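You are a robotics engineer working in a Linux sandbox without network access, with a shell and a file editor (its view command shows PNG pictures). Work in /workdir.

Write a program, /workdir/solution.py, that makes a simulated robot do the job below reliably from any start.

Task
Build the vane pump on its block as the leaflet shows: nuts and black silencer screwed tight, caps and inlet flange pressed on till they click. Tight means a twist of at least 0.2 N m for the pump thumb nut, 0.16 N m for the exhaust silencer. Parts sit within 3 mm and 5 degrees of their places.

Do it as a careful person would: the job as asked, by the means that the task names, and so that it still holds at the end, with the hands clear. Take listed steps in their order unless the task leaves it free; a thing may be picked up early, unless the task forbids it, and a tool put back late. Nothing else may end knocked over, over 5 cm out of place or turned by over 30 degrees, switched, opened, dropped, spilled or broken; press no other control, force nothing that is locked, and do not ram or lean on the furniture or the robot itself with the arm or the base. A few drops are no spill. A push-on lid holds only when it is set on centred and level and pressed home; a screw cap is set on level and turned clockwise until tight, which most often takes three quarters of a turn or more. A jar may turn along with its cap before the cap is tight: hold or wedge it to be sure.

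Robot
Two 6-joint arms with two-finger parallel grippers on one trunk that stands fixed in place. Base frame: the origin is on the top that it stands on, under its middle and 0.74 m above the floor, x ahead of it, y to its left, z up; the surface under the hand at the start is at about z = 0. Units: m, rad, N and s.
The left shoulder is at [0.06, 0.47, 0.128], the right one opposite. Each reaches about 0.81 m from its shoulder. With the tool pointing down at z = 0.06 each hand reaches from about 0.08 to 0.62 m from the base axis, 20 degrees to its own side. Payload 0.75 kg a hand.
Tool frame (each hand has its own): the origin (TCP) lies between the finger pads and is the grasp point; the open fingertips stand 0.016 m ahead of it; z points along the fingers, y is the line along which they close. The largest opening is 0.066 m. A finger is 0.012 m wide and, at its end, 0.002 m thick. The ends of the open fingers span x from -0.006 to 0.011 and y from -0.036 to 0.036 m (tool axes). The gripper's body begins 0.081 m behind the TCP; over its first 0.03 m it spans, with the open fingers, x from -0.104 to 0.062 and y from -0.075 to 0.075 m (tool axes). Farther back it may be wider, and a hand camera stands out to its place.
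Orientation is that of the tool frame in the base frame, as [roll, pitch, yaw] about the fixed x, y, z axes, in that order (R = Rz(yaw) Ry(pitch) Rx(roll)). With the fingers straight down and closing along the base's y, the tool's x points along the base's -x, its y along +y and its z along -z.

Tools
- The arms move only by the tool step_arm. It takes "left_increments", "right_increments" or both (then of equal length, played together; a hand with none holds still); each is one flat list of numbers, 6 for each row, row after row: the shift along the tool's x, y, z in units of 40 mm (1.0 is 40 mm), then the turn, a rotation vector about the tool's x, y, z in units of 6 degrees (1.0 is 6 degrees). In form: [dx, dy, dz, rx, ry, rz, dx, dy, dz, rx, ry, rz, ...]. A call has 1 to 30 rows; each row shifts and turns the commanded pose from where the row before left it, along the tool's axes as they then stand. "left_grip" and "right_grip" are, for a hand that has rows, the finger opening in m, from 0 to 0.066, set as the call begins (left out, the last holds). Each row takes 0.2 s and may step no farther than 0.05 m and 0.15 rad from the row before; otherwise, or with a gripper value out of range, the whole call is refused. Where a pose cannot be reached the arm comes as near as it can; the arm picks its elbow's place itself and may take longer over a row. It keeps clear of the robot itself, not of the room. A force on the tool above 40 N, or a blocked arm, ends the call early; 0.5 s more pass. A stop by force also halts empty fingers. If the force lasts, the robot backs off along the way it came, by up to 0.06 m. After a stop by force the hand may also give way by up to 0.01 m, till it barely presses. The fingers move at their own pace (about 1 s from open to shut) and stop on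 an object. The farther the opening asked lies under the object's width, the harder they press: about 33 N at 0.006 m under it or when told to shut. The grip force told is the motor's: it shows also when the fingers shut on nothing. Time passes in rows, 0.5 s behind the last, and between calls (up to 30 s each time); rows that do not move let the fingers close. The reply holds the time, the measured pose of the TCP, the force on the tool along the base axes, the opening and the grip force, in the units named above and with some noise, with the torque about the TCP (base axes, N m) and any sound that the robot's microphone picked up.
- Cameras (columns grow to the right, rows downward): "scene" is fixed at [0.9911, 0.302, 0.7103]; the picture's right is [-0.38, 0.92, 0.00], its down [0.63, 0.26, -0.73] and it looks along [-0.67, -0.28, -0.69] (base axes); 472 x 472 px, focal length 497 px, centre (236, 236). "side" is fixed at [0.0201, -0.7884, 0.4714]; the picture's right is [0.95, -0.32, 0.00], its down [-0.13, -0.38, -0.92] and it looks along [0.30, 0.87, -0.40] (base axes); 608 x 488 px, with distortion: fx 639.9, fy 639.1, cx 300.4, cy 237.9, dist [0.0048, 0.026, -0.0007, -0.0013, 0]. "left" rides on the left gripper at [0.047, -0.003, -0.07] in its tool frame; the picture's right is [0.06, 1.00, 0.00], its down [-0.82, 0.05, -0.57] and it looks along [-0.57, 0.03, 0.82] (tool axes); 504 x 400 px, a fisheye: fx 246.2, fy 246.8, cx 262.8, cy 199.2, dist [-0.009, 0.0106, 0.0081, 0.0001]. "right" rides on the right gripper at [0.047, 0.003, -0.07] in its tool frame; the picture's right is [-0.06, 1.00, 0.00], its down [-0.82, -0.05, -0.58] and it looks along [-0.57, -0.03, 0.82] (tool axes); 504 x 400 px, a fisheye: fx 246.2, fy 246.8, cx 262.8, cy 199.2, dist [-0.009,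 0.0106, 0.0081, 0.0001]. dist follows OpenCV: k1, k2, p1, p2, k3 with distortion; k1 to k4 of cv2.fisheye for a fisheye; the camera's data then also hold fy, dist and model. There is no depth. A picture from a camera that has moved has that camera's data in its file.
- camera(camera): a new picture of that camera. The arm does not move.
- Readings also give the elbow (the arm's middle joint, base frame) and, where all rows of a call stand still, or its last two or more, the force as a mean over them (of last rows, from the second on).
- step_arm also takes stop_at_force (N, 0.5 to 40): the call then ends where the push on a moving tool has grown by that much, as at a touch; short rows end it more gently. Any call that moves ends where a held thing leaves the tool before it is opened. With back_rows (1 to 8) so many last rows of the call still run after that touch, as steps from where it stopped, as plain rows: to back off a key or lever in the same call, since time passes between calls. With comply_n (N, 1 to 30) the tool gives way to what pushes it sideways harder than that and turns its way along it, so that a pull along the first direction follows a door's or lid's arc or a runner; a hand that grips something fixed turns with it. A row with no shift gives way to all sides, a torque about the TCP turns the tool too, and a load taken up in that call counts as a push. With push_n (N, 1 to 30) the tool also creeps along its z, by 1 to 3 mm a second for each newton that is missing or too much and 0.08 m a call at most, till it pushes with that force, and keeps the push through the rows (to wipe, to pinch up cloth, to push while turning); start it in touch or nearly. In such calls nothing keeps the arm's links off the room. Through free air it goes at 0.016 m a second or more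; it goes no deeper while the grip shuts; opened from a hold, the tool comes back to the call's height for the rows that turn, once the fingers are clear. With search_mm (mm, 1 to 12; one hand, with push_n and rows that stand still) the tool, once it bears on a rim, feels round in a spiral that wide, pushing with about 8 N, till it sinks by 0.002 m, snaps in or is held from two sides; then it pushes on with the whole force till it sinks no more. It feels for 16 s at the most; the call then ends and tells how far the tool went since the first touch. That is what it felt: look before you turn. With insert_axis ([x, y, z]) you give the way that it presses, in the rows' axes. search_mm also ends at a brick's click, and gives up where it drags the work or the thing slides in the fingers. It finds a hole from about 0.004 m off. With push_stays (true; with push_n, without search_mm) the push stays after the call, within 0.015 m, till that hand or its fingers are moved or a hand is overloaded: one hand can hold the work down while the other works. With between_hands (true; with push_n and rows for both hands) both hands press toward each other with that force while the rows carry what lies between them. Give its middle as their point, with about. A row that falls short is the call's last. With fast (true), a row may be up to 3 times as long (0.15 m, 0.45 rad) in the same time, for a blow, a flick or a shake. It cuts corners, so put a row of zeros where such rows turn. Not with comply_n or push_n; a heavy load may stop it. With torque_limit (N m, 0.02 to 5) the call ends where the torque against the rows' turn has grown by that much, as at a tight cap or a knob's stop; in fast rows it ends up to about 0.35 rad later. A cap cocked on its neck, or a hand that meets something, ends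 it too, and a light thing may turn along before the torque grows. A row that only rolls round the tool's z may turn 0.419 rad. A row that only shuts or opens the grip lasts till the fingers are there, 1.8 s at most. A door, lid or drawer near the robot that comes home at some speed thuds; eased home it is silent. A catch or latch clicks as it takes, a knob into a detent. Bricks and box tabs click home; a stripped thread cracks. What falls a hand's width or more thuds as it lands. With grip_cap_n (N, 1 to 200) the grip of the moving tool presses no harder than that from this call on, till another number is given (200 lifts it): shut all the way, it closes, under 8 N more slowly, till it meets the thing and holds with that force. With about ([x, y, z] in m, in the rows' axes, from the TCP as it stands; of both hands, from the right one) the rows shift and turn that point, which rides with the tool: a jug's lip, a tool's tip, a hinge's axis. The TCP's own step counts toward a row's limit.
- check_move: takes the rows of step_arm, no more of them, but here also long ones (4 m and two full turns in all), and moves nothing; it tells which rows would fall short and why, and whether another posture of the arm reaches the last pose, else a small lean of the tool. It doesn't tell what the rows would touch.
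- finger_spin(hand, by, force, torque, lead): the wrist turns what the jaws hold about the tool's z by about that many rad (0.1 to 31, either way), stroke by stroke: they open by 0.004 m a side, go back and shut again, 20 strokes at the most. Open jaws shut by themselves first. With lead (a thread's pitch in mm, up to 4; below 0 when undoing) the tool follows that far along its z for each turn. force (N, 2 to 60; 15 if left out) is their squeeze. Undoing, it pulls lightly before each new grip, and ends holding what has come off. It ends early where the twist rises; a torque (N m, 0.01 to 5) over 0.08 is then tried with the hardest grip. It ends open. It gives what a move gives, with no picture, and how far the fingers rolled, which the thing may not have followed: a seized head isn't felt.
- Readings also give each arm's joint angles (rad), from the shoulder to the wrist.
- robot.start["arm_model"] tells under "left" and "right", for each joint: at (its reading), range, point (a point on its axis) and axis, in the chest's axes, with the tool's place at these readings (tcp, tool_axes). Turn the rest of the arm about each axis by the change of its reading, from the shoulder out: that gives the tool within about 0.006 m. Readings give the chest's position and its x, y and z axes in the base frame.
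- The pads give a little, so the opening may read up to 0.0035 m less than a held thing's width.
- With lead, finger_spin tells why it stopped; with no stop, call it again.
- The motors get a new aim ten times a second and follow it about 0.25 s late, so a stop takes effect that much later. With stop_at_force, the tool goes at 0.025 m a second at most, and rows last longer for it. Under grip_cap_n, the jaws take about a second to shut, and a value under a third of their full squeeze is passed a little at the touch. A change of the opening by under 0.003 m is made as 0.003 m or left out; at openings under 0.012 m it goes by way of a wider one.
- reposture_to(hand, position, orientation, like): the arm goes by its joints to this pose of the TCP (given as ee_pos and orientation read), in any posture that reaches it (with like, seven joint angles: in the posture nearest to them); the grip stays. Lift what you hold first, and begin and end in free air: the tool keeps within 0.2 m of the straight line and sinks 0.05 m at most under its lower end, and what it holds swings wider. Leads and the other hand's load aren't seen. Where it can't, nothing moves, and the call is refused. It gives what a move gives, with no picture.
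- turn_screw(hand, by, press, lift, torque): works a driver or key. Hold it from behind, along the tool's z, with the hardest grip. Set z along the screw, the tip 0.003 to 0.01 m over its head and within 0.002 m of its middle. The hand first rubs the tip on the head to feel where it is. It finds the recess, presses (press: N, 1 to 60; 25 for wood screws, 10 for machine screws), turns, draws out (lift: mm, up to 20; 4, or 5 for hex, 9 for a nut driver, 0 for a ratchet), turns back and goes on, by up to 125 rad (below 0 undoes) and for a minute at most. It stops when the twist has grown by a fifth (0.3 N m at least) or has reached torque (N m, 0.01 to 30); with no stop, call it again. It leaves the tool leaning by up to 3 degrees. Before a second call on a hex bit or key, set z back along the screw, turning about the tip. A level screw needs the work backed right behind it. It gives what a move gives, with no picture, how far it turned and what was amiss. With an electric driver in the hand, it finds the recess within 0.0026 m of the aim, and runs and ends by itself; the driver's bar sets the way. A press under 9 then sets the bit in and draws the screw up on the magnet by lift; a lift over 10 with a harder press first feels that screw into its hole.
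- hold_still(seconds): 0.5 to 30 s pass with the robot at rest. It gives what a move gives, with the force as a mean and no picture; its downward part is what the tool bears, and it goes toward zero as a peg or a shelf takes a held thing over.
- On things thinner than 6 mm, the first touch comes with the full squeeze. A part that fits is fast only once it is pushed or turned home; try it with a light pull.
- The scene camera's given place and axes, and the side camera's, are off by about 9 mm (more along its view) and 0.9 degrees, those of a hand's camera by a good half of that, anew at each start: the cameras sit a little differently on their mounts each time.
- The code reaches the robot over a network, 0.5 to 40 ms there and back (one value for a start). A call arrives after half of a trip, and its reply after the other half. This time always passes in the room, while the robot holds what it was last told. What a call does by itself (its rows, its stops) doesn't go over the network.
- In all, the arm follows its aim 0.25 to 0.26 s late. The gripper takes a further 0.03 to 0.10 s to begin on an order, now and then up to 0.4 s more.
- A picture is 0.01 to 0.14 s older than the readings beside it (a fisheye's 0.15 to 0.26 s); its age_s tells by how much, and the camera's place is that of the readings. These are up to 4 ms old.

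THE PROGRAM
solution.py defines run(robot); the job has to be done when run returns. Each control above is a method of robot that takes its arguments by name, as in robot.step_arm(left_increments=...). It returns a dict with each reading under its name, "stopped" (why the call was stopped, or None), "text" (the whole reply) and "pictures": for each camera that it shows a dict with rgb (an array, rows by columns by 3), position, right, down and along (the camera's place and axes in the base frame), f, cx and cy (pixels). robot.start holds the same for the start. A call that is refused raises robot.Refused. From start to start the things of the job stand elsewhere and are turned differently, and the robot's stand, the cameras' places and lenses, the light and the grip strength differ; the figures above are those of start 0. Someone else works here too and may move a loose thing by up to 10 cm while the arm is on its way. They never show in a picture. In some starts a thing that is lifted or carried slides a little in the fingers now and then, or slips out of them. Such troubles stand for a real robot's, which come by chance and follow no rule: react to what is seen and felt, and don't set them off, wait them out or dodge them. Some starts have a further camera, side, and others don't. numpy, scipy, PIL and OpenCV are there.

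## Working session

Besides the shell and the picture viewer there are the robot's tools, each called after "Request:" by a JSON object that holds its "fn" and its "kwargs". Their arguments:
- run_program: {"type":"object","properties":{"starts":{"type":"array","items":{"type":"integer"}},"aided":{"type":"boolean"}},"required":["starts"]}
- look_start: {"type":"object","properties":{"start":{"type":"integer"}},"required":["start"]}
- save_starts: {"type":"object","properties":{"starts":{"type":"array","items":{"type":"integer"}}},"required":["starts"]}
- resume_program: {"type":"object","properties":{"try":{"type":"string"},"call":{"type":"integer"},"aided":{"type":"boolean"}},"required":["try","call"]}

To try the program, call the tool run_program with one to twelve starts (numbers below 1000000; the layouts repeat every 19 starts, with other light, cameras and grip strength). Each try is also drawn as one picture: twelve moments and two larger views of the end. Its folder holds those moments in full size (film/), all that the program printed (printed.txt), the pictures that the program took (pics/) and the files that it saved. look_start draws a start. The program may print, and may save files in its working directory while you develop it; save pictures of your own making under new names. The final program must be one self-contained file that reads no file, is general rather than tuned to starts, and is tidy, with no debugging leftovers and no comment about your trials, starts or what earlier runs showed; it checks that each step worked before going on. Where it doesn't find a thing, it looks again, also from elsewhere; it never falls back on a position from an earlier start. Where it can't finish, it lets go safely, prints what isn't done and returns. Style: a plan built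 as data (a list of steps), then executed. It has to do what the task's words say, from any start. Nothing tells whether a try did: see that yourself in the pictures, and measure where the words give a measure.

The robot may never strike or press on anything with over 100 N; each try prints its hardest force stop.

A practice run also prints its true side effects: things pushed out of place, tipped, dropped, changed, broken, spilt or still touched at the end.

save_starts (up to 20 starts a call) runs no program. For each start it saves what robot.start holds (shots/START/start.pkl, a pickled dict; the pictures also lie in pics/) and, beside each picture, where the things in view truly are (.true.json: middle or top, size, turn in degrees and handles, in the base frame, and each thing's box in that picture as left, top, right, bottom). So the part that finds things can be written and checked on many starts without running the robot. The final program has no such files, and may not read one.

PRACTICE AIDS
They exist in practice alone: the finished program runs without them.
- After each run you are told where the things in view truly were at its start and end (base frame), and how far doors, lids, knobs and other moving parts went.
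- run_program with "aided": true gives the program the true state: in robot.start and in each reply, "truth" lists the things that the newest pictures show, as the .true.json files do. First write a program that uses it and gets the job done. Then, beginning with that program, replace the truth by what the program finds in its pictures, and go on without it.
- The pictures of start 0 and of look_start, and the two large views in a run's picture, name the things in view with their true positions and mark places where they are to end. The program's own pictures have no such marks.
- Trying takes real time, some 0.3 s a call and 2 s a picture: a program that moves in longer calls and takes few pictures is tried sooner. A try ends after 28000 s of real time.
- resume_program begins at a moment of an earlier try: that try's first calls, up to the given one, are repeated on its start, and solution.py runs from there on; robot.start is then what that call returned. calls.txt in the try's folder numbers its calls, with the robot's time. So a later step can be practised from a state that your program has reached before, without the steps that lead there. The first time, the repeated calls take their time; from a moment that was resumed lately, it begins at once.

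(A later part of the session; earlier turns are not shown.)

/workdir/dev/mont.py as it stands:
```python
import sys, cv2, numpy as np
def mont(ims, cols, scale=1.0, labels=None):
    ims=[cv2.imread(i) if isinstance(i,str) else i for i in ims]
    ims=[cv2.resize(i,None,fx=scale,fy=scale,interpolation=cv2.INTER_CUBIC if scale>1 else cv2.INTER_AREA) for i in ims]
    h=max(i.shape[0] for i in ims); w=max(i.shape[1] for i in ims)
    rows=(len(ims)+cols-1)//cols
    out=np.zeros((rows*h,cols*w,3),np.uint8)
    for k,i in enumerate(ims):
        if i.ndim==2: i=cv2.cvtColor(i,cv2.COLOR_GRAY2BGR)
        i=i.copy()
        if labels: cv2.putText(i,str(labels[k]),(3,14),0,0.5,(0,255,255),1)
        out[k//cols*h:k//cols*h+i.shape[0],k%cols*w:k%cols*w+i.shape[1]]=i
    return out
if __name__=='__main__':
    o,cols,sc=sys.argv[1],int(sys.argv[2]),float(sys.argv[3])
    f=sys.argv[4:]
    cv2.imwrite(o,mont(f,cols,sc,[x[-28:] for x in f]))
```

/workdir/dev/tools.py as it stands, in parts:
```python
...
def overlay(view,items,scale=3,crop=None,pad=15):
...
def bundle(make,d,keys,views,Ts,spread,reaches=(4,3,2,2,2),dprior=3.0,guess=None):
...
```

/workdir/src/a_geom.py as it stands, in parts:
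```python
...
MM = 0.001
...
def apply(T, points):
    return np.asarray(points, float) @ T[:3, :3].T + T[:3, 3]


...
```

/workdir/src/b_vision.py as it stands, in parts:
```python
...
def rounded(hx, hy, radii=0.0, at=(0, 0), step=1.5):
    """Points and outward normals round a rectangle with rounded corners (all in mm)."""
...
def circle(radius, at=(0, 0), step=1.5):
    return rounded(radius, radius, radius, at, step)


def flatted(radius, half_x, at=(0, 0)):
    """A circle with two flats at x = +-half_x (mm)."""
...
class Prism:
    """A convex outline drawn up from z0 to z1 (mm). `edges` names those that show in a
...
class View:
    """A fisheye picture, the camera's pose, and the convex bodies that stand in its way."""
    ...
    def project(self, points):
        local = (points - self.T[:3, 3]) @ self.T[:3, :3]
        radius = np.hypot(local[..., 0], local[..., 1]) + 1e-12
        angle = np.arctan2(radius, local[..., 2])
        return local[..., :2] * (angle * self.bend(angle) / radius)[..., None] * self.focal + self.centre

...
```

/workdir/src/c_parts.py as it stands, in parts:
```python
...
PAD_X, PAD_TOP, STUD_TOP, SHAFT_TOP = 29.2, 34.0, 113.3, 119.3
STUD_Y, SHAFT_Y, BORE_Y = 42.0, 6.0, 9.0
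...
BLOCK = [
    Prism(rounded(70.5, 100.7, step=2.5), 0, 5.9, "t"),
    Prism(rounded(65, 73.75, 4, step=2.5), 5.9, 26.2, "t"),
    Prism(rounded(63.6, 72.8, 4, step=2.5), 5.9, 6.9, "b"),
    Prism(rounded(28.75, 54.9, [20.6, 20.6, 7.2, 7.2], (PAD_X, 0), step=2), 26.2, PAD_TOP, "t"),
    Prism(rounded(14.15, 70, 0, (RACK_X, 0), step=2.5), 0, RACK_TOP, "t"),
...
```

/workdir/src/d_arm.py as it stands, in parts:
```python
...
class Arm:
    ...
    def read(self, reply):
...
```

```bash
cd /workdir; cat > dev/off.py <<'EOF'
import glob
for f in sorted(glob.glob('/workdir/src/[a-d]_*.py'))+['/workdir/dev/tools.py']: exec(open(f).read())
SC=np.array([1000,1000,1000,57.3,57.3,57.3])
INTR=dict(f=246.2,fy=246.8,cx=262.8,cy=199.2,dist=[-0.009,0.0106,0.0081,0.0001])
def load(run,tag):
    out=[]
    for f in sorted(glob.glob(f'/workdir/runs/{run}*/o/*_{tag}.jpg')):
        rgb,T,screens,Ts=pickle.load(open(f.rsplit('/',1)[0]+'/'+f.rsplit('/',1)[1][:3]+'.pkl','rb'))
        v=View({**INTR,'rgb':rgb},T); v.screens=screens; v.name=f; out.append((v,Ts))
    return out
EOF
cat > dev/p3.py <<'EOF'
exec(open('/workdir/dev/off.py').read())
D=load('011','orbA'); V=[v for v,_ in D]; Ts=[t[0] for _,t in D]
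for v in V: v.screens=v.screens[:4]
def make(d):
    g=type('D',(),d); c=(PAD_X+g.ox,SHAFT_Y+g.oy)
    S=[p for k,p in enumerate(BLOCK) if k not in(5,6)]
    S+=[Prism(flatted(g.shr,g.shf,(PAD_X,6)),g.top,g.shz,'s'),Prism(flatted(g.shr2,g.shf2,(PAD_X,6)),g.shz,g.shz2,'t')]
    S+=[Prism(circle(g.r,c),34,g.top,'tbs',3)]
    for s in (1,-1):
        o=rounded((24-g.si)/2,g.sw,0,(s*(24+g.si)/2,0),step=1); o=o[np.abs(o[:,0])<0.0176]+[c[0]*MM,c[1]*MM,0,0]
        S.append(Prism(o,34,g.top,'th',3))
    return S
d=dict(ox=0,oy=0,r=18.1,top=64,si=7.5,sw=2.3,shr=5.9,shf=3.9,shz=112,shr2=4,shf2=2.7,shz2=119.3)
d,Ts=bundle(make,d,[k for k in d if k!='shz'],V,Ts,[.02]*3+[.1]*3,reaches=(3,3,2,2,2))
ims=[]
for v,T in zip(V,Ts):
    c=v.project(apply(T,[0.029,0,0.075])).astype(int); ims.append(overlay(v,[(make(d),T)],4,(max(c[0]-55,0),max(c[1]-70,0),c[0]+55,c[1]+70)))
cv2.imwrite('v/a.png',mont(ims,4,1))
EOF
python3 dev/p3.py
```

```text
ox=0.14(0.06) oy=-0.48(0.05) r=18.50(0.04) top=64.00(3.00) si=7.67(0.15) sw=2.38(0.06) shr=5.93(0.08) shf=4.00(0.18) shr2=3.99(0.12) shf2=2.77(0.11) shz2=119.29(0.20)
scores [0.69 0.67 0.67 0.73 0.71 0.69 0.68 0.72]
```

View /workdir/v/a.png

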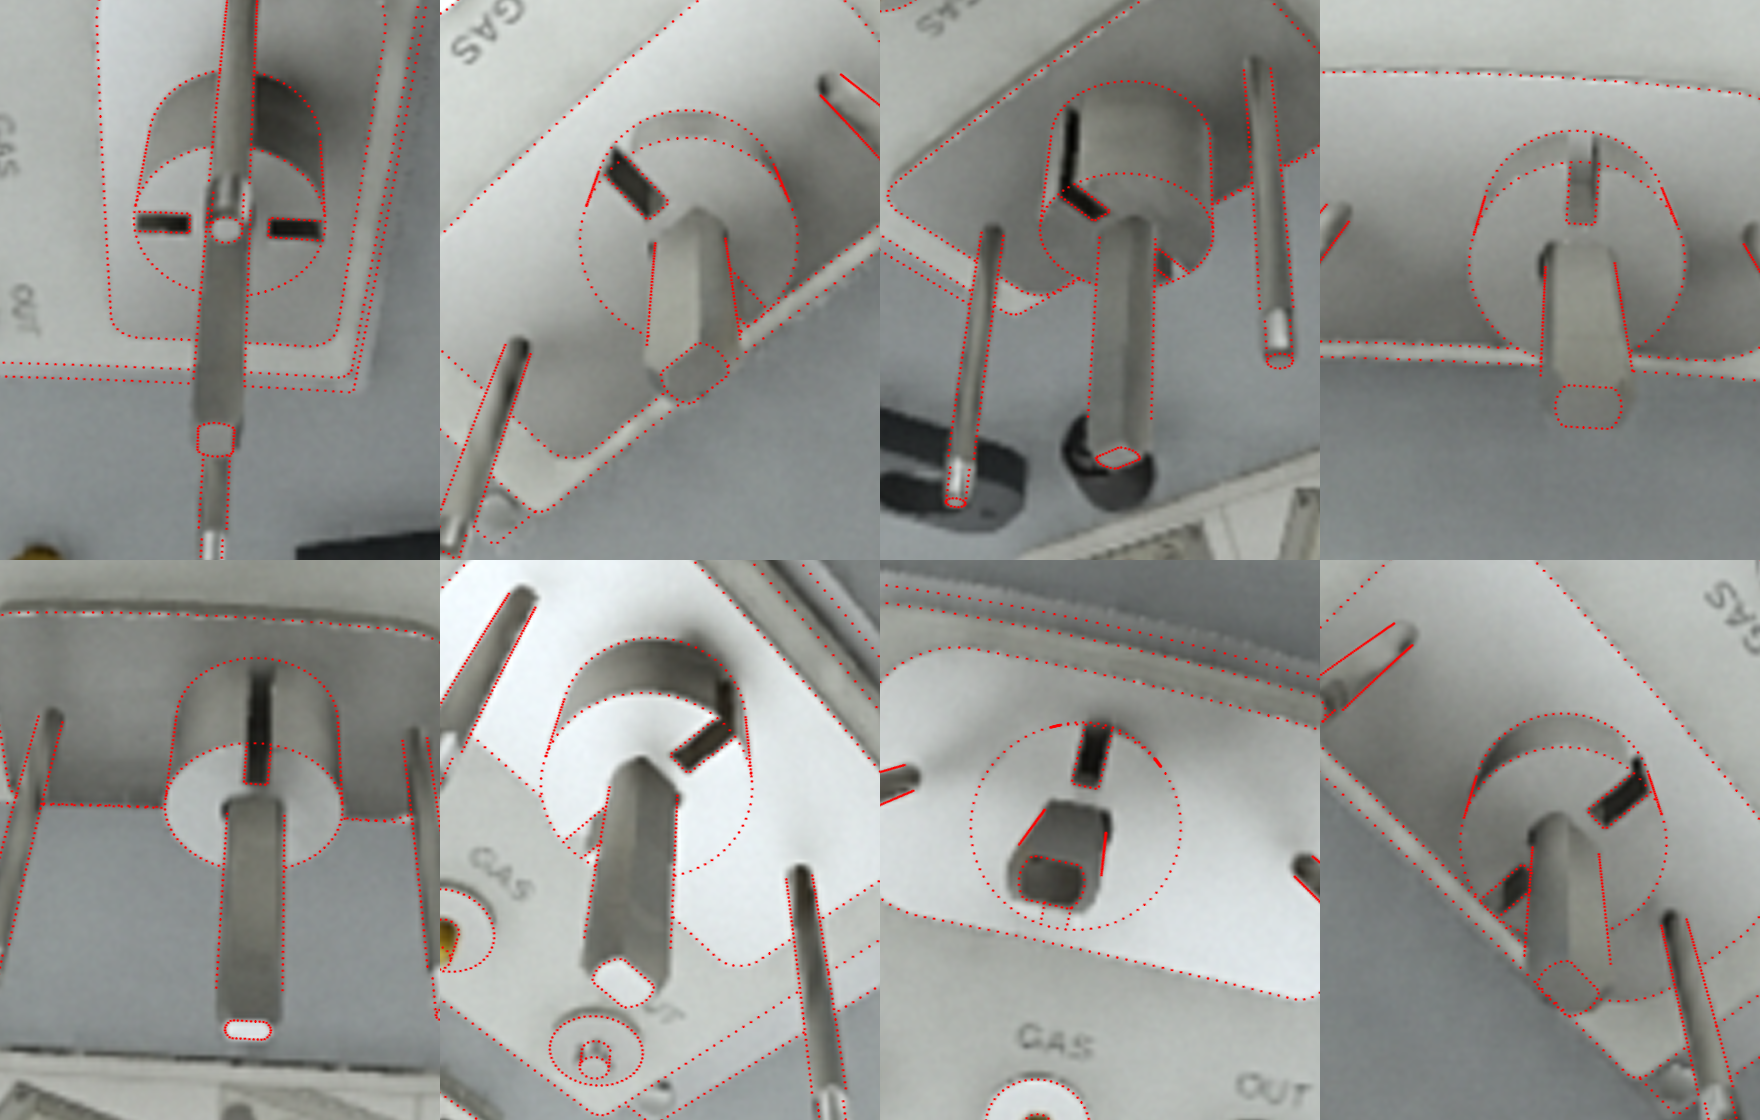

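```bash
cd /workdir; ls; ls src dev runs; wc -l src/*.py dev/*.py; cat src/a_geom.py src/b_vision.py
```

```text
dev
pics
runs
shots
solution.py
src
start0
v
dev:
b1.py
b2.pkl
b2.py
b3.pkl
b3.py
b4.pkl
b4.py
blk.py
build.py
cam0.py
dbg.py
f0.py
f1.py
f2.py
k1.py
k2.py
kin.py
lib0.py
mont.py
off.py
p1.py
p2.py
p3.py
plot.py
show.py
so.py
t1.py
t2.py
t3.py
t4.py
tools.py
x0.py
x1.py

runs:
002_start6
003_start0
004_start0
005_start5
006_start5
007_start4
007_start5
008_start0
009_start0
010_start0
011_start0

src:
a_geom.py
b_vision.py
c_parts.py
d_arm.py
   78 src/a_geom.py
  271 src/b_vision.py
  110 src/c_parts.py
  264 src/d_arm.py
   33 dev/b1.py
   12 dev/b2.py
   12 dev/b3.py
   25 dev/b4.py
   13 dev/blk.py
   11 dev/build.py
   26 dev/cam0.py
   41 dev/dbg.py
   14 dev/f0.py
   24 dev/f1.py
   41 dev/f2.py
   30 dev/k1.py
   34 dev/k2.py
   31 dev/kin.py
   77 dev/lib0.py
   17 dev/mont.py
   10 dev/off.py
   20 dev/p1.py
   34 dev/p2.py
   18 dev/p3.py
   12 dev/plot.py
   11 dev/show.py
   11 dev/so.py
   19 dev/t1.py
    9 dev/t2.py
    9 dev/t3.py
   13 dev/t4.py
   71 dev/tools.py
  103 dev/x0.py
   20 dev/x1.py
 1524 total
import numpy as np
import cv2
from scipy.optimize import least_squares
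from scipy.spatial import ConvexHull
from scipy.spatial.transform import Rotation

MM = 0.001
DEG = np.pi / 180


# ---------------------------------------------------------------- poses (4 x 4 matrices)

def pose(position=(0, 0, 0), turn=(0, 0, 0)):
    """The pose with this position and rotation vector."""
    T = np.eye(4)
    T[:3, :3] = cv2.Rodrigues(np.array(turn, float))[0]
    T[:3, 3] = position
    return T


def shift(x=0.0, y=0.0, z=0.0):
    return pose((x, y, z))


def turn_x(angle):
    return pose(turn=(angle, 0, 0))


def turn_y(angle):
    return pose(turn=(0, angle, 0))


def turn_z(angle):
    return pose(turn=(0, 0, angle))


def inv(T):
    out = np.eye(4)
    out[:3, :3] = T[:3, :3].T
    out[:3, 3] = -T[:3, :3].T @ T[:3, 3]
    return out


def apply(T, points):
    return np.asarray(points, float) @ T[:3, :3].T + T[:3, 3]


def twist(T):
    """Position and rotation vector of a pose, as six numbers."""
    return np.r_[T[:3, 3], Rotation.from_matrix(T[:3, :3]).as_rotvec()]


def yaw_of(T):
    return np.arctan2(T[1, 0] - T[0, 1], T[0, 0] + T[1, 1])


def tilt_of(T):
    return np.arccos(np.clip(T[2, 2], -1, 1))


def wrap(angle, period=2 * np.pi):
    return (angle + period / 2) % period - period / 2


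def norm(v):
    return np.linalg.norm(v, axis=-1)


def unit(v):
    return v / (norm(v)[..., None] + 1e-12)


def turn_between(a, b):
    """The smallest rotation vector that takes direction a to direction b."""
    axis = np.cross(a, b)
    return unit(axis) * np.arctan2(norm(axis), np.dot(a, b))


# ---------------------------------------------------------------- shapes

def rounded(hx, hy, radii=0.0, at=(0, 0), step=1.5):
    """Points and outward normals round a rectangle with rounded corners (all in mm)."""
    radii = np.broadcast_to(radii, 4)
    signs = np.array([(1, 1), (-1, 1), (-1, -1), (1, -1)])
    centres = signs * ([hx, hy] - radii[:, None])
    rows = []
    for k in range(4):
        count = int(round(radii[k] * np.pi / 2 / min(step, 0.4 * radii[k] + 1e-9)))
        for a in (k + (np.arange(count) + 0.5) / max(count, 1)) * np.pi / 2:
            n = np.array([np.cos(a), np.sin(a)])
            rows.append(np.r_[centres[k] + radii[k] * n, n])
        n = np.array([np.cos((k + 1) * np.pi / 2), np.sin((k + 1) * np.pi / 2)])
        a, b = centres[k] + radii[k] * n, centres[(k + 1) % 4] + radii[(k + 1) % 4] * n
        count = int(round(norm(b - a) / step))
        rows += [np.r_[a + (b - a) * (i + 0.5) / count, n] for i in range(count)]
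    return (np.array(rows) + [*at, 0, 0]) * [MM, MM, 1, 1]


def circle(radius, at=(0, 0), step=1.5):
    return rounded(radius, radius, radius, at, step)


def flatted(radius, half_x, at=(0, 0)):
    """A circle with two flats at x = +-half_x (mm)."""
    rows = circle(radius, step=0.8)
    flat = np.abs(rows[:, 0]) > half_x * MM
    side = np.sign(rows[flat, 0])
    rows[flat, 0], rows[flat, 2], rows[flat, 3] = side * half_x * MM, side, 0
    return rows + [at[0] * MM, at[1] * MM, 0, 0]


class Prism:
    """A convex outline drawn up from z0 to z1 (mm). `edges` names those that show in a
    picture: t(op rim), b(ottom rim), s(ides' silhouette); h makes it a hole's mouth."""
    DIRECTIONS = np.array([(np.cos(a), np.sin(a)) for a in np.arange(24) * np.pi / 12])

    def __init__(self, outline, z0, z1, edges="tbs", weight=1.0):
        self.outline, self.z0, self.z1 = outline, z0 * MM, z1 * MM
        self.edges, self.weight = edges, weight
        self.support = (outline[:, :2] @ self.DIRECTIONS.T).max(0)
        self.solid = "h" not in edges and z1 > z0
        self.levels = np.linspace(self.z0, self.z1, max(int((z1 - z0) / 1.5), 1) + 2)[1:-1]

    def lines(self, eye):
        """Runs of edge points, each with its tangents, that face an eye at this place."""
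        xy, n = self.outline[:, :2], self.outline[:, 2:]
        facing = ((eye[:2] - xy) * n).sum(1)
        tangents = np.c_[-n[:, 1], n[:, 0], np.zeros(len(n))]
        runs = []
        for name, z, open_to_eye in (("t", self.z1, eye[2] > self.z1), ("b", self.z0, eye[2] < self.z0)):
            if name in self.edges:
                seen = np.full(len(xy), open_to_eye) | ((facing > 0) & self.solid)
                runs.append((np.c_[xy, np.full(len(xy), z)], tangents, seen))
        if "s" in self.edges:
            for i in (np.argmax(np.roll(facing, 1) * (facing <= 0) > 0), np.argmax(np.roll(facing, 1) * (facing > 0) < 0)):
                corner = self.corner(i, facing)
                count = len(self.levels)
                runs.append((np.c_[np.tile(corner, (count, 1)), self.levels], np.tile([0., 0, 1], (count, 1)),
                             np.full(count, facing.max() > 0)))
        return runs

    def corner(self, i, facing):
        """Where the outline turns away from the eye, between its points i - 1 and i."""
        a, b = self.outline[i - 1], self.outline[i]
        if a[2:] @ b[2:] < 0.7:
            return np.linalg.solve([a[2:], b[2:]], [a[:2] @ a[2:], b[:2] @ b[2:]])
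        share = np.clip(facing[i - 1] / (facing[i - 1] - facing[i] + 1e-12), 0, 1)
        return a[:2] + (b[:2] - a[:2]) * share

    def planes(self):
        normals = np.r_[np.c_[self.DIRECTIONS, np.zeros(24)], [[0, 0, 1], [0, 0, -1]]]
        return normals, np.r_[self.support, self.z1, -self.z0]


class Wire:
    """A straight edge from a to b (mm)."""
    solid, weight = False, 1.0

    def __init__(self, a, b, count=16):
        self.points = (np.array(a) + np.outer((np.arange(count) + 0.5) / count, np.subtract(b, a))) * MM
        self.tangents = np.tile(unit(np.subtract(b, a)), (count, 1))

    def lines(self, eye):
        return [(self.points, self.tangents, np.full(len(self.points), True))]


def hull(points):
    """The convex body round these points."""
    equations = np.unique(ConvexHull(points).equations.round(6), axis=0)
    return equations[:, :3], -equations[:, 3]


def hidden(planes, eye, points, margin):
    """Which points a convex body (normals, offsets), grown by the margin, hides from the eye."""
    normals, offsets = planes
    room = offsets + margin - normals @ eye
    pace = (points - eye) @ normals.T
    at = room / np.where(np.abs(pace) < 1e-12, 1e-12, pace)
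    enter = np.where(pace < 0, at, 0).max(1)
    leave = np.where(pace >= 0, at, 1).min(1)
    return enter < np.minimum(leave, 1)


def moved(planes, T):
    normals = planes[0] @ T[:3, :3].T
    return normals, planes[1] + normals @ T[:3, 3]


def bodies(shape, T):
    """The convex bodies of a shape (a list of prisms) that stands at T."""
    return [moved(prism.planes(), T) for prism in shape if prism.solid]


def visible_edges(shape, eye, run_length=4):
    """Edge points of a shape with tangents, the number of the short piece each belongs to,
    weights, and whether the shape itself leaves them in view."""
    columns, pieces = [], 0
    for index, prism in enumerate(shape):
        for points, tangents, seen in prism.lines(eye):
            piece = np.arange(len(points)) * max(len(points) // run_length, 1) // len(points)
            columns.append((points, tangents, pieces + piece, np.full(len(points), prism.weight), seen,
                            np.full(len(points), index)))
            pieces += piece[-1] + 1
    points, tangents, piece, weight, seen, owner = (np.concatenate(c) for c in zip(*columns))
    for index, prism in enumerate(shape):
        if prism.solid:
            others = np.flatnonzero(seen & (owner != index))
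            seen[others] = ~hidden(prism.planes(), eye, points[others], -0.25 * MM)
    return points, tangents, piece, weight, seen


# ---------------------------------------------------------------- pictures

class View:
    """A fisheye picture, the camera's pose, and the convex bodies that stand in its way."""

    def __init__(self, picture, T):
        self.rgb, self.T = picture["rgb"], T
        self.focal = np.array([picture["f"], picture["fy"]], float)
        self.centre = np.array([picture["cx"], picture["cy"]], float)
        self.dist = np.array(picture["dist"], float)
        self.image = cv2.GaussianBlur(self.rgb.astype(np.float32), (0, 0), 0.6)
        self.screens = []

    def bend(self, angle):
        a2, k = angle * angle, self.dist
        return 1 + a2 * (k[0] + a2 * (k[1] + a2 * (k[2] + a2 * k[3])))

    def project(self, points):
        local = (points - self.T[:3, 3]) @ self.T[:3, :3]
        radius = np.hypot(local[..., 0], local[..., 1]) + 1e-12
        angle = np.arctan2(radius, local[..., 2])
        return local[..., :2] * (angle * self.bend(angle) / radius)[..., None] * self.focal + self.centre

    def rays(self, pixels):
        flat = (np.asarray(pixels, float) - self.centre) / self.focal
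        radius = norm(flat) + 1e-12
        angle = radius
        for _ in range(6):
            angle = radius / self.bend(angle)
        local = np.concatenate([flat * (np.sin(angle) / radius)[..., None], np.cos(angle)[..., None]], -1)
        return local @ self.T[:3, :3].T

    def on_level(self, pixels, z):
        """Where the rays through these pixels meet the level z."""
        rays = self.rays(pixels)
        return self.T[:3, 3] + rays * ((z - self.T[2, 3]) / np.minimum(rays[..., 2], -1e-6))[..., None]

    def inside(self, pixels, border=5):
        rows, columns = self.rgb.shape[:2]
        return ((pixels > border).all(-1) & (pixels < [columns - border, rows - border]).all(-1)
                & (norm(pixels - self.centre) < 1.03 * self.focal[0]))

    def sees(self, points, margin=1.5 * MM):
        seen = self.inside(self.project(points))
        for screen in self.screens:
            seen[seen] = ~hidden(screen, self.T[:3, 3], points[seen], margin)
        return seen

    def sample(self, pixels, image=None):
        pixels = pixels.astype(np.float32)
        return cv2.remap(self.image if image is None else image, pixels[..., 0], pixels[..., 1],
                         cv2.INTER_CUBIC, borderMode=cv2.BORDER_REPLICATE)


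class Edges:
    """How strong an edge the picture has across each visible piece of a shape's edges,
    at offsets of up to `reach` pixels from where the pose T puts them."""
    STEP = 0.5
    FAINT = 0.02

    def __init__(self, view, shape, T, reach):
        points, tangents, piece, weight, seen = visible_edges(shape, apply(inv(T), view.T[:3, 3]))
        self.share = 0.0
        self.offsets = np.arange(-reach, reach + 0.01, self.STEP)
        facing = seen.sum()
        seen[seen] = view.sees(apply(T, points[seen]))
        seen &= np.bincount(piece, seen)[piece] >= np.minimum(np.bincount(piece)[piece], 3)
        self.index = np.flatnonzero(seen)
        self.count = 0
        if not seen.any():
            return
        self.share = seen.sum() / facing
        points, tangents = points[seen], tangents[seen]
        _, first, size = np.unique(piece[seen], return_index=True, return_counts=True)
        self.count, self.first, self.size = len(first), first, size
        self.pixels = view.project(apply(T, points))
        along = view.project(apply(T, points + 0.5 * MM * tangents)) - self.pixels
        self.normals = unit(np.c_[along[:, 1], -along[:, 0]])
        length = np.add.reduceat(norm(along) * 3, first)
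        self.weight = weight[seen][first] * np.minimum(length / 6, 1)
        steps = np.r_[self.offsets[0] - self.STEP, self.offsets, self.offsets[-1] + self.STEP]
        profile = self.mean(view.sample(self.pixels[:, None] + self.normals[:, None] * steps[:, None]))
        self.slope = (profile[:, 2:] - profile[:, :-2]) / (2 * self.STEP) / (profile.mean((1, 2), keepdims=True) + 30)
        grey = self.slope.mean(-1)
        self.strength = np.sqrt(grey ** 2 + 2 * ((self.slope - grey[..., None]) ** 2).mean(-1))
        nudges = np.eye(6) * 1e-5
        rates = [((view.project(apply(T, points + d[:3] + np.cross(d[3:], points))) - self.pixels)
                  * self.normals).sum(1) / 1e-5 for d in nudges]
        self.rates = self.mean(np.array(rates).T)

    def mean(self, values):
        return np.add.reduceat(values, self.first) / self.size.reshape(-1, *[1] * (values.ndim - 1))

    def peaks(self, keep=3):
        """Offsets and credit (0 to 1) of the strongest edges across each piece."""
        s = self.strength
        left, mid, right = s[:, :-2], s[:, 1:-1], s[:, 2:]
        height = np.where((mid >= left) & (mid > right), mid, 0)
        place = self.offsets[1:-1] + self.STEP * 0.5 * (right - left) / np.maximum(2 * mid - left - right, 1e-9)
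        best = np.argsort(-height, 1)[:, :keep]
        height, place = np.take_along_axis(height, best, 1), np.take_along_axis(place, best, 1)
        credit = height ** 2 / (height ** 2 + self.FAINT ** 2) * np.sqrt(height / (height[:, :1] + 1e-9))
        return np.where(height > 0, place, 0), credit


class Fit:
    """A fitted pose, the share of the visible edges that the picture bears out (score),
    their weight in all (support), the share of edges in view, and the pose's covariance."""

    def __init__(self, T, score=0.0, support=0.0, share=0.0, covariance=None):
        self.T, self.score, self.support, self.share, self.covariance = T, score, support, share, covariance


def fit_shape(views, shape, guess, spread, reaches=(6, 3, 2), start=None):
    """Move a shape from the guessed pose onto the edges in the views. `spread` tells how far
    off the guess may be: six standard deviations along and about the shape's axes, or a covariance."""
    spread = np.asarray(spread, float)
    prior = np.diag(spread ** -2.0) if spread.ndim == 1 else np.linalg.inv(spread)
    T = guess if start is None else start
    for reach in reaches:
        found = [e for e in (Edges(view, shape, T, reach + 1) for view in views) if e.count]
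        if not found:
            return Fit(T)
        rates = np.concatenate([e.rates for e in found])
        weight = np.concatenate([e.weight for e in found])
        place, credit = (np.concatenate(c) for c in zip(*(e.peaks() for e in found)))
        away, move = twist(inv(guess) @ T), np.zeros(6)
        for width in np.geomspace(0.6 * reach, max(0.2 * reach, 0.5), 8):
            match = credit * np.exp(-0.5 * ((place - (rates @ move)[:, None]) / width) ** 2)
            belief = weight[:, None] * match * credit / (match.sum(1, keepdims=True) + 0.1) / (0.4 + width) ** 2
            information = (rates.T * belief.sum(1)) @ rates + prior
            move = np.linalg.solve(information, rates.T @ (belief * place).sum(1) - prior @ away)
        T = T @ pose(move[:3], move[3:])
    agree = (credit * np.exp(-0.5 * ((place - (rates @ move)[:, None]) / 0.6) ** 2)).max(1)
    return Fit(T, (weight * agree).sum() / weight.sum(), (weight * agree).sum(),
               max(e.share for e in found), np.linalg.inv(information))
```

```bash
cd /workdir; cat src/c_parts.py src/d_arm.py
```

```text
# ---------------------------------------------------------------- the pump (sizes in mm)

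PAD_X, PAD_TOP, STUD_TOP, SHAFT_TOP = 29.2, 34.0, 113.3, 119.3
STUD_Y, SHAFT_Y, BORE_Y = 42.0, 6.0, 9.0
PORT_X, PORT_Y, PORT_FOOT = -43.0, 51.1, 32.6
RACK_X, RACK_TOP = -120.9, 10.6

BLOCK = [
    Prism(rounded(70.5, 100.7, step=2.5), 0, 5.9, "t"),
    Prism(rounded(65, 73.75, 4, step=2.5), 5.9, 26.2, "t"),
    Prism(rounded(63.6, 72.8, 4, step=2.5), 5.9, 6.9, "b"),
    Prism(rounded(28.75, 54.9, [20.6, 20.6, 7.2, 7.2], (PAD_X, 0), step=2), 26.2, PAD_TOP, "t"),
    Prism(rounded(14.15, 70, 0, (RACK_X, 0), step=2.5), 0, RACK_TOP, "t"),
    Prism(flatted(5.9, 3.9, (PAD_X, SHAFT_Y)), PAD_TOP, 116.5, "bs"),
    Prism(flatted(4.0, 2.7, (PAD_X, SHAFT_Y)), 116.5, SHAFT_TOP, "t"),
    *[prism for y in (STUD_Y, -STUD_Y) for prism in (
        Prism(circle(2.9, (PAD_X, y)), PAD_TOP, 103.5, "s"),
        Prism(circle(2.15, (PAD_X, y)), 103.5, STUD_TOP, "ts"))],
    *[prism for y, radius, top in ((PORT_Y, 6.0, 42.8), (0, 3.5, 42.8), (-PORT_Y, 3.7, 38.6)) for prism in (
        Prism(circle(12, (PORT_X, y)), 26.2, PORT_FOOT, "t"),
        Prism(circle(radius, (PORT_X, y)), PORT_FOOT, top))]]


def plate_shape(height, bore, bore_y):
    holes = [circle(3.6, (0, STUD_Y)), circle(3.6, (0, -STUD_Y)), circle(bore, (0, bore_y))]
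    return [Prism(rounded(28, 54, [20, 20, 6, 6]), 0, height), *[Prism(hole, 0, height, "th") for hole in holes]]


def rotor_shape(height):
    slots = [rounded(8.25, 2.3, 0, (x, 0), step=1) for x in (15.75, -15.75)]
    holes = [flatted(6.3, 4.2), *[slot[np.abs(slot[:, 0]) < 17.6 * MM] for slot in slots]]
    return [Prism(circle(18), 0, height), *[Prism(hole, 0, height, "th") for hole in holes]]


def vane_shape(height):
    return [Prism(rounded(6.5, 2, step=1), 0, height)]


def cap_shape(radius, height):
    return [Prism(circle(radius), 0, height - 1.5), Prism(circle(radius - 1.5), height - 1.5, height, "t")]


class Kind:
    """A kind of part. Its frame lies in the middle of its foot; `period` is the turn after
    which it looks the same (0 if round), `width` what the fingers close on."""

    def __init__(self, name, shape, width, period):
        self.name, self.shape, self.width, self.period = name, shape, width * MM, period
        self.height = max(prism.z1 for prism in shape)
        self.radius = max(prism.support.max() for prism in shape if prism.solid)


TALL_ROTOR = Kind("tall rotor", rotor_shape(30), 36, np.pi)
SHORT_ROTOR = Kind("short rotor", rotor_shape(20), 36, np.pi)
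TALL_STATOR = Kind("tall stator", plate_shape(30, 22.5, BORE_Y), 56, 2 * np.pi)
SHORT_STATOR = Kind("short stator", plate_shape(20, 22.5, BORE_Y), 56, 2 * np.pi)
DIVIDING_PLATE = Kind("dividing plate", plate_shape(10, 7, SHAFT_Y), 56, 2 * np.pi)
END_PLATE = Kind("end plate", plate_shape(12, 7, SHAFT_Y), 56, 2 * np.pi)
BROWN_VANE = Kind("brown vane", vane_shape(29), 4, np.pi)
BLACK_VANE = Kind("black vane", vane_shape(19), 4, np.pi)
NUT = Kind("pump thumb nut", [Prism(circle(13), 8, 18), Prism(circle(8), 0, 8, "bs"),
                              Prism(circle(3.5), 0, 18, "th")], 26, 0)
SILENCER = Kind("exhaust silencer", [Prism(circle(16), 8.5, 37.5), Prism(circle(10.7), 0, 8.5, "bs"),
                                     Prism(circle(12.3), 37.5, 40, "t")], 32, 0)
SHAFT_CAP = Kind("shaft cap", cap_shape(11, 17), 22, 0)
BALLAST_CAP = Kind("ballast cap", cap_shape(10, 18), 20, 0)
FLANGE = Kind("inlet flange", [Prism(circle(15), 27, 30), Prism(circle(10.5), 0, 27, "bs"),
                               Prism(circle(7.5), 0, 30, "th")], 30, 0)


# ---------------------------------------------------------------- the hand (tool frame, mm)

DOWN = turn_y(np.pi)
FULL_GAP = 0.066
MOUNTS = {"left": pose((0.047, -0.003, -0.0692), (-0.4900, -0.4622, 1.4605)),
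          "right": pose((0.0475, 0.003, -0.0705), (-0.4688, -0.4988, 1.5755))}


def box(x, y, z):
    return np.array([(a, b, c) for a in x for b in y for c in z], float)


FINGER_EDGES = [((7.2, 0, 16), (-0.6, 0, 16), 8), ((-2.2, 0.2, 14), (-23.3, 6.1, -44), 48),
                ((8.6, 2.8, 14), (13.8, 14.3, -12), 24), ((13.8, 14.3, -12), (17.35, 22.3, -30), 24)]
FINGER_CORNERS = [
    np.r_[box((-1.6, 8.2), (0, 2), (16,)), box((-11.6, 13.8), (2.8, 14.3), (-12,)),
          box((-20.5, 19), (5.3, 25), (-37,)), box((-26.5, 19), (7, 27), (-52,)), box((-24, 19), (7.5, 27), (-60,))],
    np.r_[box((19,), (6, 25), (-38,)), box((26.5,), (6, 25.5), (-46.5,)), box((28,), (7, 26.5), (-53,)),
          box((-18, 24), (7.5, 27), (-59,)), box((-18, 20), (8, 27), (-80,))]]
BODY_CORNERS = [box((-30, 25), (-75, 75), (-115, -78)), box((-106, -30), (-28, 28), (-135, -81)),
                box((20, 62), (-12, 12), (-86, -61)), box((-35, 35), (-35, 35), (-225, -115))]
FINGER_HULLS = [(side, hull(corners * [MM, side * MM, MM])) for corners in FINGER_CORNERS for side in (1, -1)]
BODY_HULLS = [hull(corners * MM) for corners in BODY_CORNERS]


def finger_edges(gap):
    apart = np.array([0, gap / MM / 2, 0])
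    return [Wire((a + apart) * (1, side, 1), (b + apart) * (1, side, 1), count)
            for a, b, count in FINGER_EDGES for side in (1, -1)]


def finger_bodies(gap):
    return [moved(planes, shift(y=side * gap / 2)) for side, planes in FINGER_HULLS]


def hand_corners(gap):
    fingers = np.concatenate(FINGER_CORNERS) * MM + [0, gap / 2, 0]
    return np.r_[fingers, fingers * [1, -1, 1], np.concatenate(BODY_CORNERS) * MM]


# ---------------------------------------------------------------- the arms

SHOULDER = np.array([0.06, 0.47, 0.128])
UPPER_ARM, ELBOW_OFFSET, FOREARM, HAND = 0.3, 0.05955, 0.3, 0.1998
LOWEST = np.array([-2.2, -1.7, 0.45, -2.0, 0.25, -3.0])
HIGHEST = np.array([2.9, 1.15, 2.95, 2.0, 2.15, 3.0])


def about_z(angle):
    c, s = np.cos(angle), np.sin(angle)
    return np.array([[c, -s, 0], [s, c, 0], [0, 0, 1]])


def about_y(angle):
    c, s = np.cos(angle), np.sin(angle)
    return np.array([[c, 0, s], [0, 1, 0], [-s, 0, c]])


def adjoint(T):
    """The matrix that takes twists in the frame T to the frame that T is given in."""
    x, y, z = T[:3, 3]
    out = np.zeros((6, 6))
    out[:3, :3] = out[3:, 3:] = T[:3, :3]
    out[:3, 3:] = np.array([[0, -z, y], [z, 0, -x], [-y, x, 0]]) @ T[:3, :3]
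    return out


class Chain:
    """The six joints of one arm, as drawn."""

    def __init__(self, side):
        self.sign = -1 if side == "left" else 1
        self.shoulder = SHOULDER * [1, -self.sign, 1]

    def links(self, q):
        """The tool's pose, and a point on each joint's axis with that axis."""
        s = self.sign
        waist = about_z(s * q[0])
        upper = waist @ about_y(q[1])
        fore = upper @ about_y(q[2])
        rolled = fore @ about_z(s * q[3])
        T = np.eye(4)
        T[:3, :3] = rolled @ about_y(q[4]) @ about_z(s * q[5])
        elbow = self.shoulder + upper @ [ELBOW_OFFSET, 0, UPPER_ARM]
        wrist = elbow + fore[:, 2] * FOREARM
        T[:3, 3] = wrist + T[:3, 2] * HAND
        points = np.array([self.shoulder, self.shoulder, elbow, wrist, wrist, wrist])
        return T, points, np.array([(0, 0, s), waist[:, 1], waist[:, 1], s * fore[:, 2], rolled[:, 1], s * T[:3, 2]])

    def tool(self, q):
        return self.links(q)[0]

    def screws(self, q):
        """The twist of each joint about the base's origin, as columns."""
        _, points, axes = self.links(q)
        return np.c_[np.cross(points, axes), axes].T

    def joints(self, T):
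        """The joint angles for a pose of the tool (stretched out if it lies too far)."""
        wrist = T[:3, 3] - T[:3, 2] * HAND - self.shoulder
        azimuth, radius = np.arctan2(wrist[1], wrist[0]), np.hypot(wrist[0], wrist[1])
        upper, slant = np.hypot(ELBOW_OFFSET, UPPER_ARM), np.arctan2(ELBOW_OFFSET, UPPER_ARM)
        bend = np.arccos(np.clip((wrist @ wrist - upper ** 2 - FOREARM ** 2) / (2 * upper * FOREARM), -1, 1))
        lean = np.arctan2(radius, wrist[2]) - np.arctan2(FOREARM * np.sin(bend), upper + FOREARM * np.cos(bend))
        M = (about_z(azimuth) @ about_y(lean + bend)).T @ T[:3, :3]
        return np.array([self.sign * azimuth, lean - slant, bend + slant, self.sign * np.arctan2(M[1, 2], M[0, 2]),
                         np.arccos(np.clip(M[2, 2], -1, 1)), self.sign * np.arctan2(M[2, 1], -M[2, 0])])

    @staticmethod
    def levers(q):
        """How far the wrist stands out from the shoulder and from the elbow."""
        fore = FOREARM * np.sin(q[1] + q[2])
        return np.array([UPPER_ARM * np.sin(q[1]) + ELBOW_OFFSET * np.cos(q[1]) + fore, fore])


class Arm:
    """One arm. Joint angles are those that the motors read; poses are true ones, by way of
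    `errors`: six joint offsets, two link flexes, the base's twist and the fingers' twist."""
    ERROR_SPREAD = np.r_[[0.015] * 3, [0.05] * 3, [0.015] * 2, [0.002] * 3, [0.004] * 3, [0.0003] * 3, [0.003] * 3]
    PLAY = np.array([0.0007, 0.0008, 0.001, 0.0015, 0.0015, 0.002])

    def __init__(self, robot, side):
        self.robot, self.side, self.chain = robot, side, Chain(side)
        self.errors = np.zeros(20)
        self.mount = MOUNTS[side]
        self.read(robot.start)
        self.aim = self.q
        self.drive = np.zeros(6)
        self.sag = np.zeros(6)

    def read(self, reply):
        T = np.eye(4)
        T[:3, :3] = Rotation.from_euler("xyz", reply[self.side + "_orientation"]).as_matrix()
        T[:3, 3] = reply[self.side + "_ee_pos"]
        self.q = self.chain.joints(T)
        self.gap, self.squeeze = reply[self.side + "_finger_gap"], reply[self.side + "_finger_force"]
        self.force = np.array(reply[self.side + "_ft_force"])
        self.reply = reply
        return reply

    # Between readings and true poses

    def offsets(self, q):
        return self.errors[:6] + np.r_[0, self.errors[6:8] * self.chain.levers(q), 0, 0, 0]

    def frames(self):
        return pose(self.errors[8:11], self.errors[11:14]), pose(self.errors[14:17], self.errors[17:20])

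    def tool(self, q=None):
        q = self.q if q is None else q
        base, fingers = self.frames()
        return base @ self.chain.tool(q + self.offsets(q)) @ fingers

    def joints(self, T):
        base, fingers = self.frames()
        true = self.chain.joints(inv(base) @ T @ inv(fingers))
        return true - self.offsets(true - self.offsets(true))

    def reaches(self, T):
        q = self.joints(T)
        return (q > LOWEST).all() and (q < HIGHEST).all()

    def error_rates(self, q):
        """How each of the errors moves the hand, as twists about the base's origin."""
        screws = self.chain.screws(q + self.offsets(q))
        return np.c_[screws, screws[:, 1:3] * self.chain.levers(q), np.eye(6), adjoint(self.tool(q))]

    # Moving against the joints' friction

    def friction(self, q):
        return np.array([3.0, 6 + 32 * self.chain.levers(q)[0], 9.5, 3.5, 4.5, 3.5]) * 0.001

    def command(self, q, drive):
        """The aim that holds the joints at q, each one about to slip the way of its drive (-1 to 1)."""
        weight = np.array([0, 63 * self.chain.levers(q)[0] - 6, 7, -1, 0.5, 0]) * 0.001
        return q - weight - self.sag + drive * self.friction(q)

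    def rows(self, aims, stride):
        rows, q, T = [], self.aim, self.chain.tool(self.aim)
        for aim in aims:
            step = twist(inv(T) @ self.chain.tool(aim))
            count = int(max(norm(step[:3]) / stride, norm(step[3:]) / 0.13, np.abs(aim - q).max() / 0.13)) + 1
            for share in np.arange(1, count + 1) / count:
                between = q + (aim - q) * share
                T, before = self.chain.tool(between), T
                rows.append((twist(inv(before) @ T) / np.r_[[0.04] * 3, [6 * DEG] * 3], between))
            q = aim
        return rows

    def send(self, aims, grip=None, stride=0.042, **options):
        """Step through these aims. Tells whether the arm went all the way."""
        rows = self.rows(aims, stride)
        if grip is not None:
            options[self.side + "_grip"] = float(np.clip(grip, 0, FULL_GAP))
        for first in range(0, len(rows), 30):
            batch = rows[first:first + 30]
            options[self.side + "_increments"] = [float(x) for row, _ in batch for x in row]
            if self.read(self.robot.step_arm(**options))["stopped"]:
                self.aim, self.drive = self.q, np.zeros(6)
                return False
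            self.aim = batch[-1][1]
        return True

    def follow(self, path, relax=True, **options):
        """Move along these joint angles, taking up the friction before each joint turns back."""
        aims, q, drive = [], self.q, self.drive
        for goal in path:
            turned = np.clip(drive + (goal - q) / 0.002, -1, 1)
            if np.abs(turned - drive).max() > 0.5:
                aims.append(self.command(q, turned))
            aims.append(self.command(goal, turned))
            went, q, drive = goal - q, goal, turned
        if relax:
            aims += [aims[-1]] * 3 + [self.command(q, 0)]
        start = self.q
        if not self.send(aims, **options):
            return False
        self.drive = np.zeros(6) if relax else drive
        self.sag += 0.3 * np.clip(self.q - q, -0.01, 0.01) * (np.abs(q - start) > 0.01)
        return True

    def line(self, T, step=0.012):
        """Joint angles along the straight way from the tool's pose to T."""
        start = self.tool()
        way = twist(inv(start) @ T)
        count = int(max(norm(way[:3]) / step, norm(way[3:]) / 0.1)) + 1
        return [self.joints(start @ pose(way[:3] * share, way[3:] * share)) for share in np.arange(1, count + 1) / count]

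    def move(self, T, step=0.012, **options):
        return self.follow(self.line(T, step), **options)

    def grip(self, gap, **options):
        self.send([self.aim] * 3, grip=gap, **options)

    def restart(self):
        """Give the arm a known aim again, in free air."""
        self.aim, self.drive = self.command(self.q, 0), np.zeros(6)
        T = self.chain.tool(self.aim)
        self.read(self.robot.reposture_to(hand=self.side, position=T[:3, 3].tolist(),
                                          orientation=Rotation.from_matrix(T[:3, :3]).as_euler("xyz").tolist()))

    def picture(self):
        return self.robot.camera(camera=self.side)["pictures"][self.side]

    def view(self, picture):
        tool = self.tool()
        view = View(picture, tool @ self.mount)
        view.screens = [moved(body, tool) for body in finger_bodies(self.gap)]
        return view

    def find_mount(self, pictures):
        """Where the camera sits on the hand, from the fingers' edges in pictures with this opening."""
        views, shape = [View(p, MOUNTS[self.side]) for p in pictures], finger_edges(self.gap)
        spread = [0.005] * 3 + [0.006] * 3
        starts = [np.eye(4)] + [pose(sign * 0.006 * axis) for axis in np.eye(3) for sign in (1, -1)]
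        fit = max((fit_shape(views, shape, np.eye(4), spread, (20, 12, 6, 3, 2), start) for start in starts),
                  key=lambda fit: fit.support)
        self.mount = inv(fit.T) @ MOUNTS[self.side]
        return fit.score


class Calibration:
    """The block's place and the arms' errors, solved from pictures of the block."""

    def __init__(self, arms, block):
        self.arms, self.block = arms, block
        self.sightings = []

    def add(self, arm, view, fit):
        self.sightings.append((arm, arm.q, inv(view.T) @ fit.T, fit.covariance))

    def solve(self, rounds=4):
        prior = np.r_[Arm.ERROR_SPREAD, Arm.ERROR_SPREAD, 0.1, 0.1, 0.5] ** -2.0
        floor = np.diag(np.r_[[0.2 * MM] * 3, [0.08 * DEG] * 3] ** 2)
        for done in range(rounds):
            information = np.diag(prior)
            pull = -prior * np.r_[self.arms[0].errors, self.arms[1].errors, 0, 0, 0]
            to_block = adjoint(inv(self.block))
            for arm, q, seen, covariance in self.sightings:
                miss = twist(inv(self.block) @ arm.tool(q) @ arm.mount @ seen)
                own = to_block @ arm.error_rates(q)
                weight = np.linalg.inv(2 * covariance + floor + (own[:, :6] * Arm.PLAY ** 2) @ own[:, :6].T)
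                weight /= 1 + miss @ weight @ miss / 12
                rates = np.zeros((6, 43))
                rates[:, 20 * self.arms.index(arm):][:, :20] = own
                rates[[0, 1, 5], [40, 41, 42]] = -1
                information += rates.T @ weight @ rates
                pull -= rates.T @ weight @ miss
            self.covariance = np.linalg.inv(information)
            step = self.covariance @ pull
            for index, arm in enumerate(self.arms):
                arm.errors = arm.errors + step[20 * index:][:20]
            self.block = self.block @ shift(*step[40:42]) @ turn_z(step[42])

    def doubt(self, arm):
        """The covariance of the block's pose as this arm's camera should see it now."""
        own = adjoint(inv(self.block)) @ arm.error_rates(arm.q)
        rates = np.zeros((6, 43))
        rates[:, 20 * self.arms.index(arm):][:, :20] = own
        rates[[0, 1, 5], [40, 41, 42]] = -1
        return (2 * rates @ self.covariance @ rates.T + 2 * (own[:, :6] * Arm.PLAY ** 2) @ own[:, :6].T
                + np.diag(np.r_[[0.5 * MM] * 3, [0.1 * DEG] * 3] ** 2))
```

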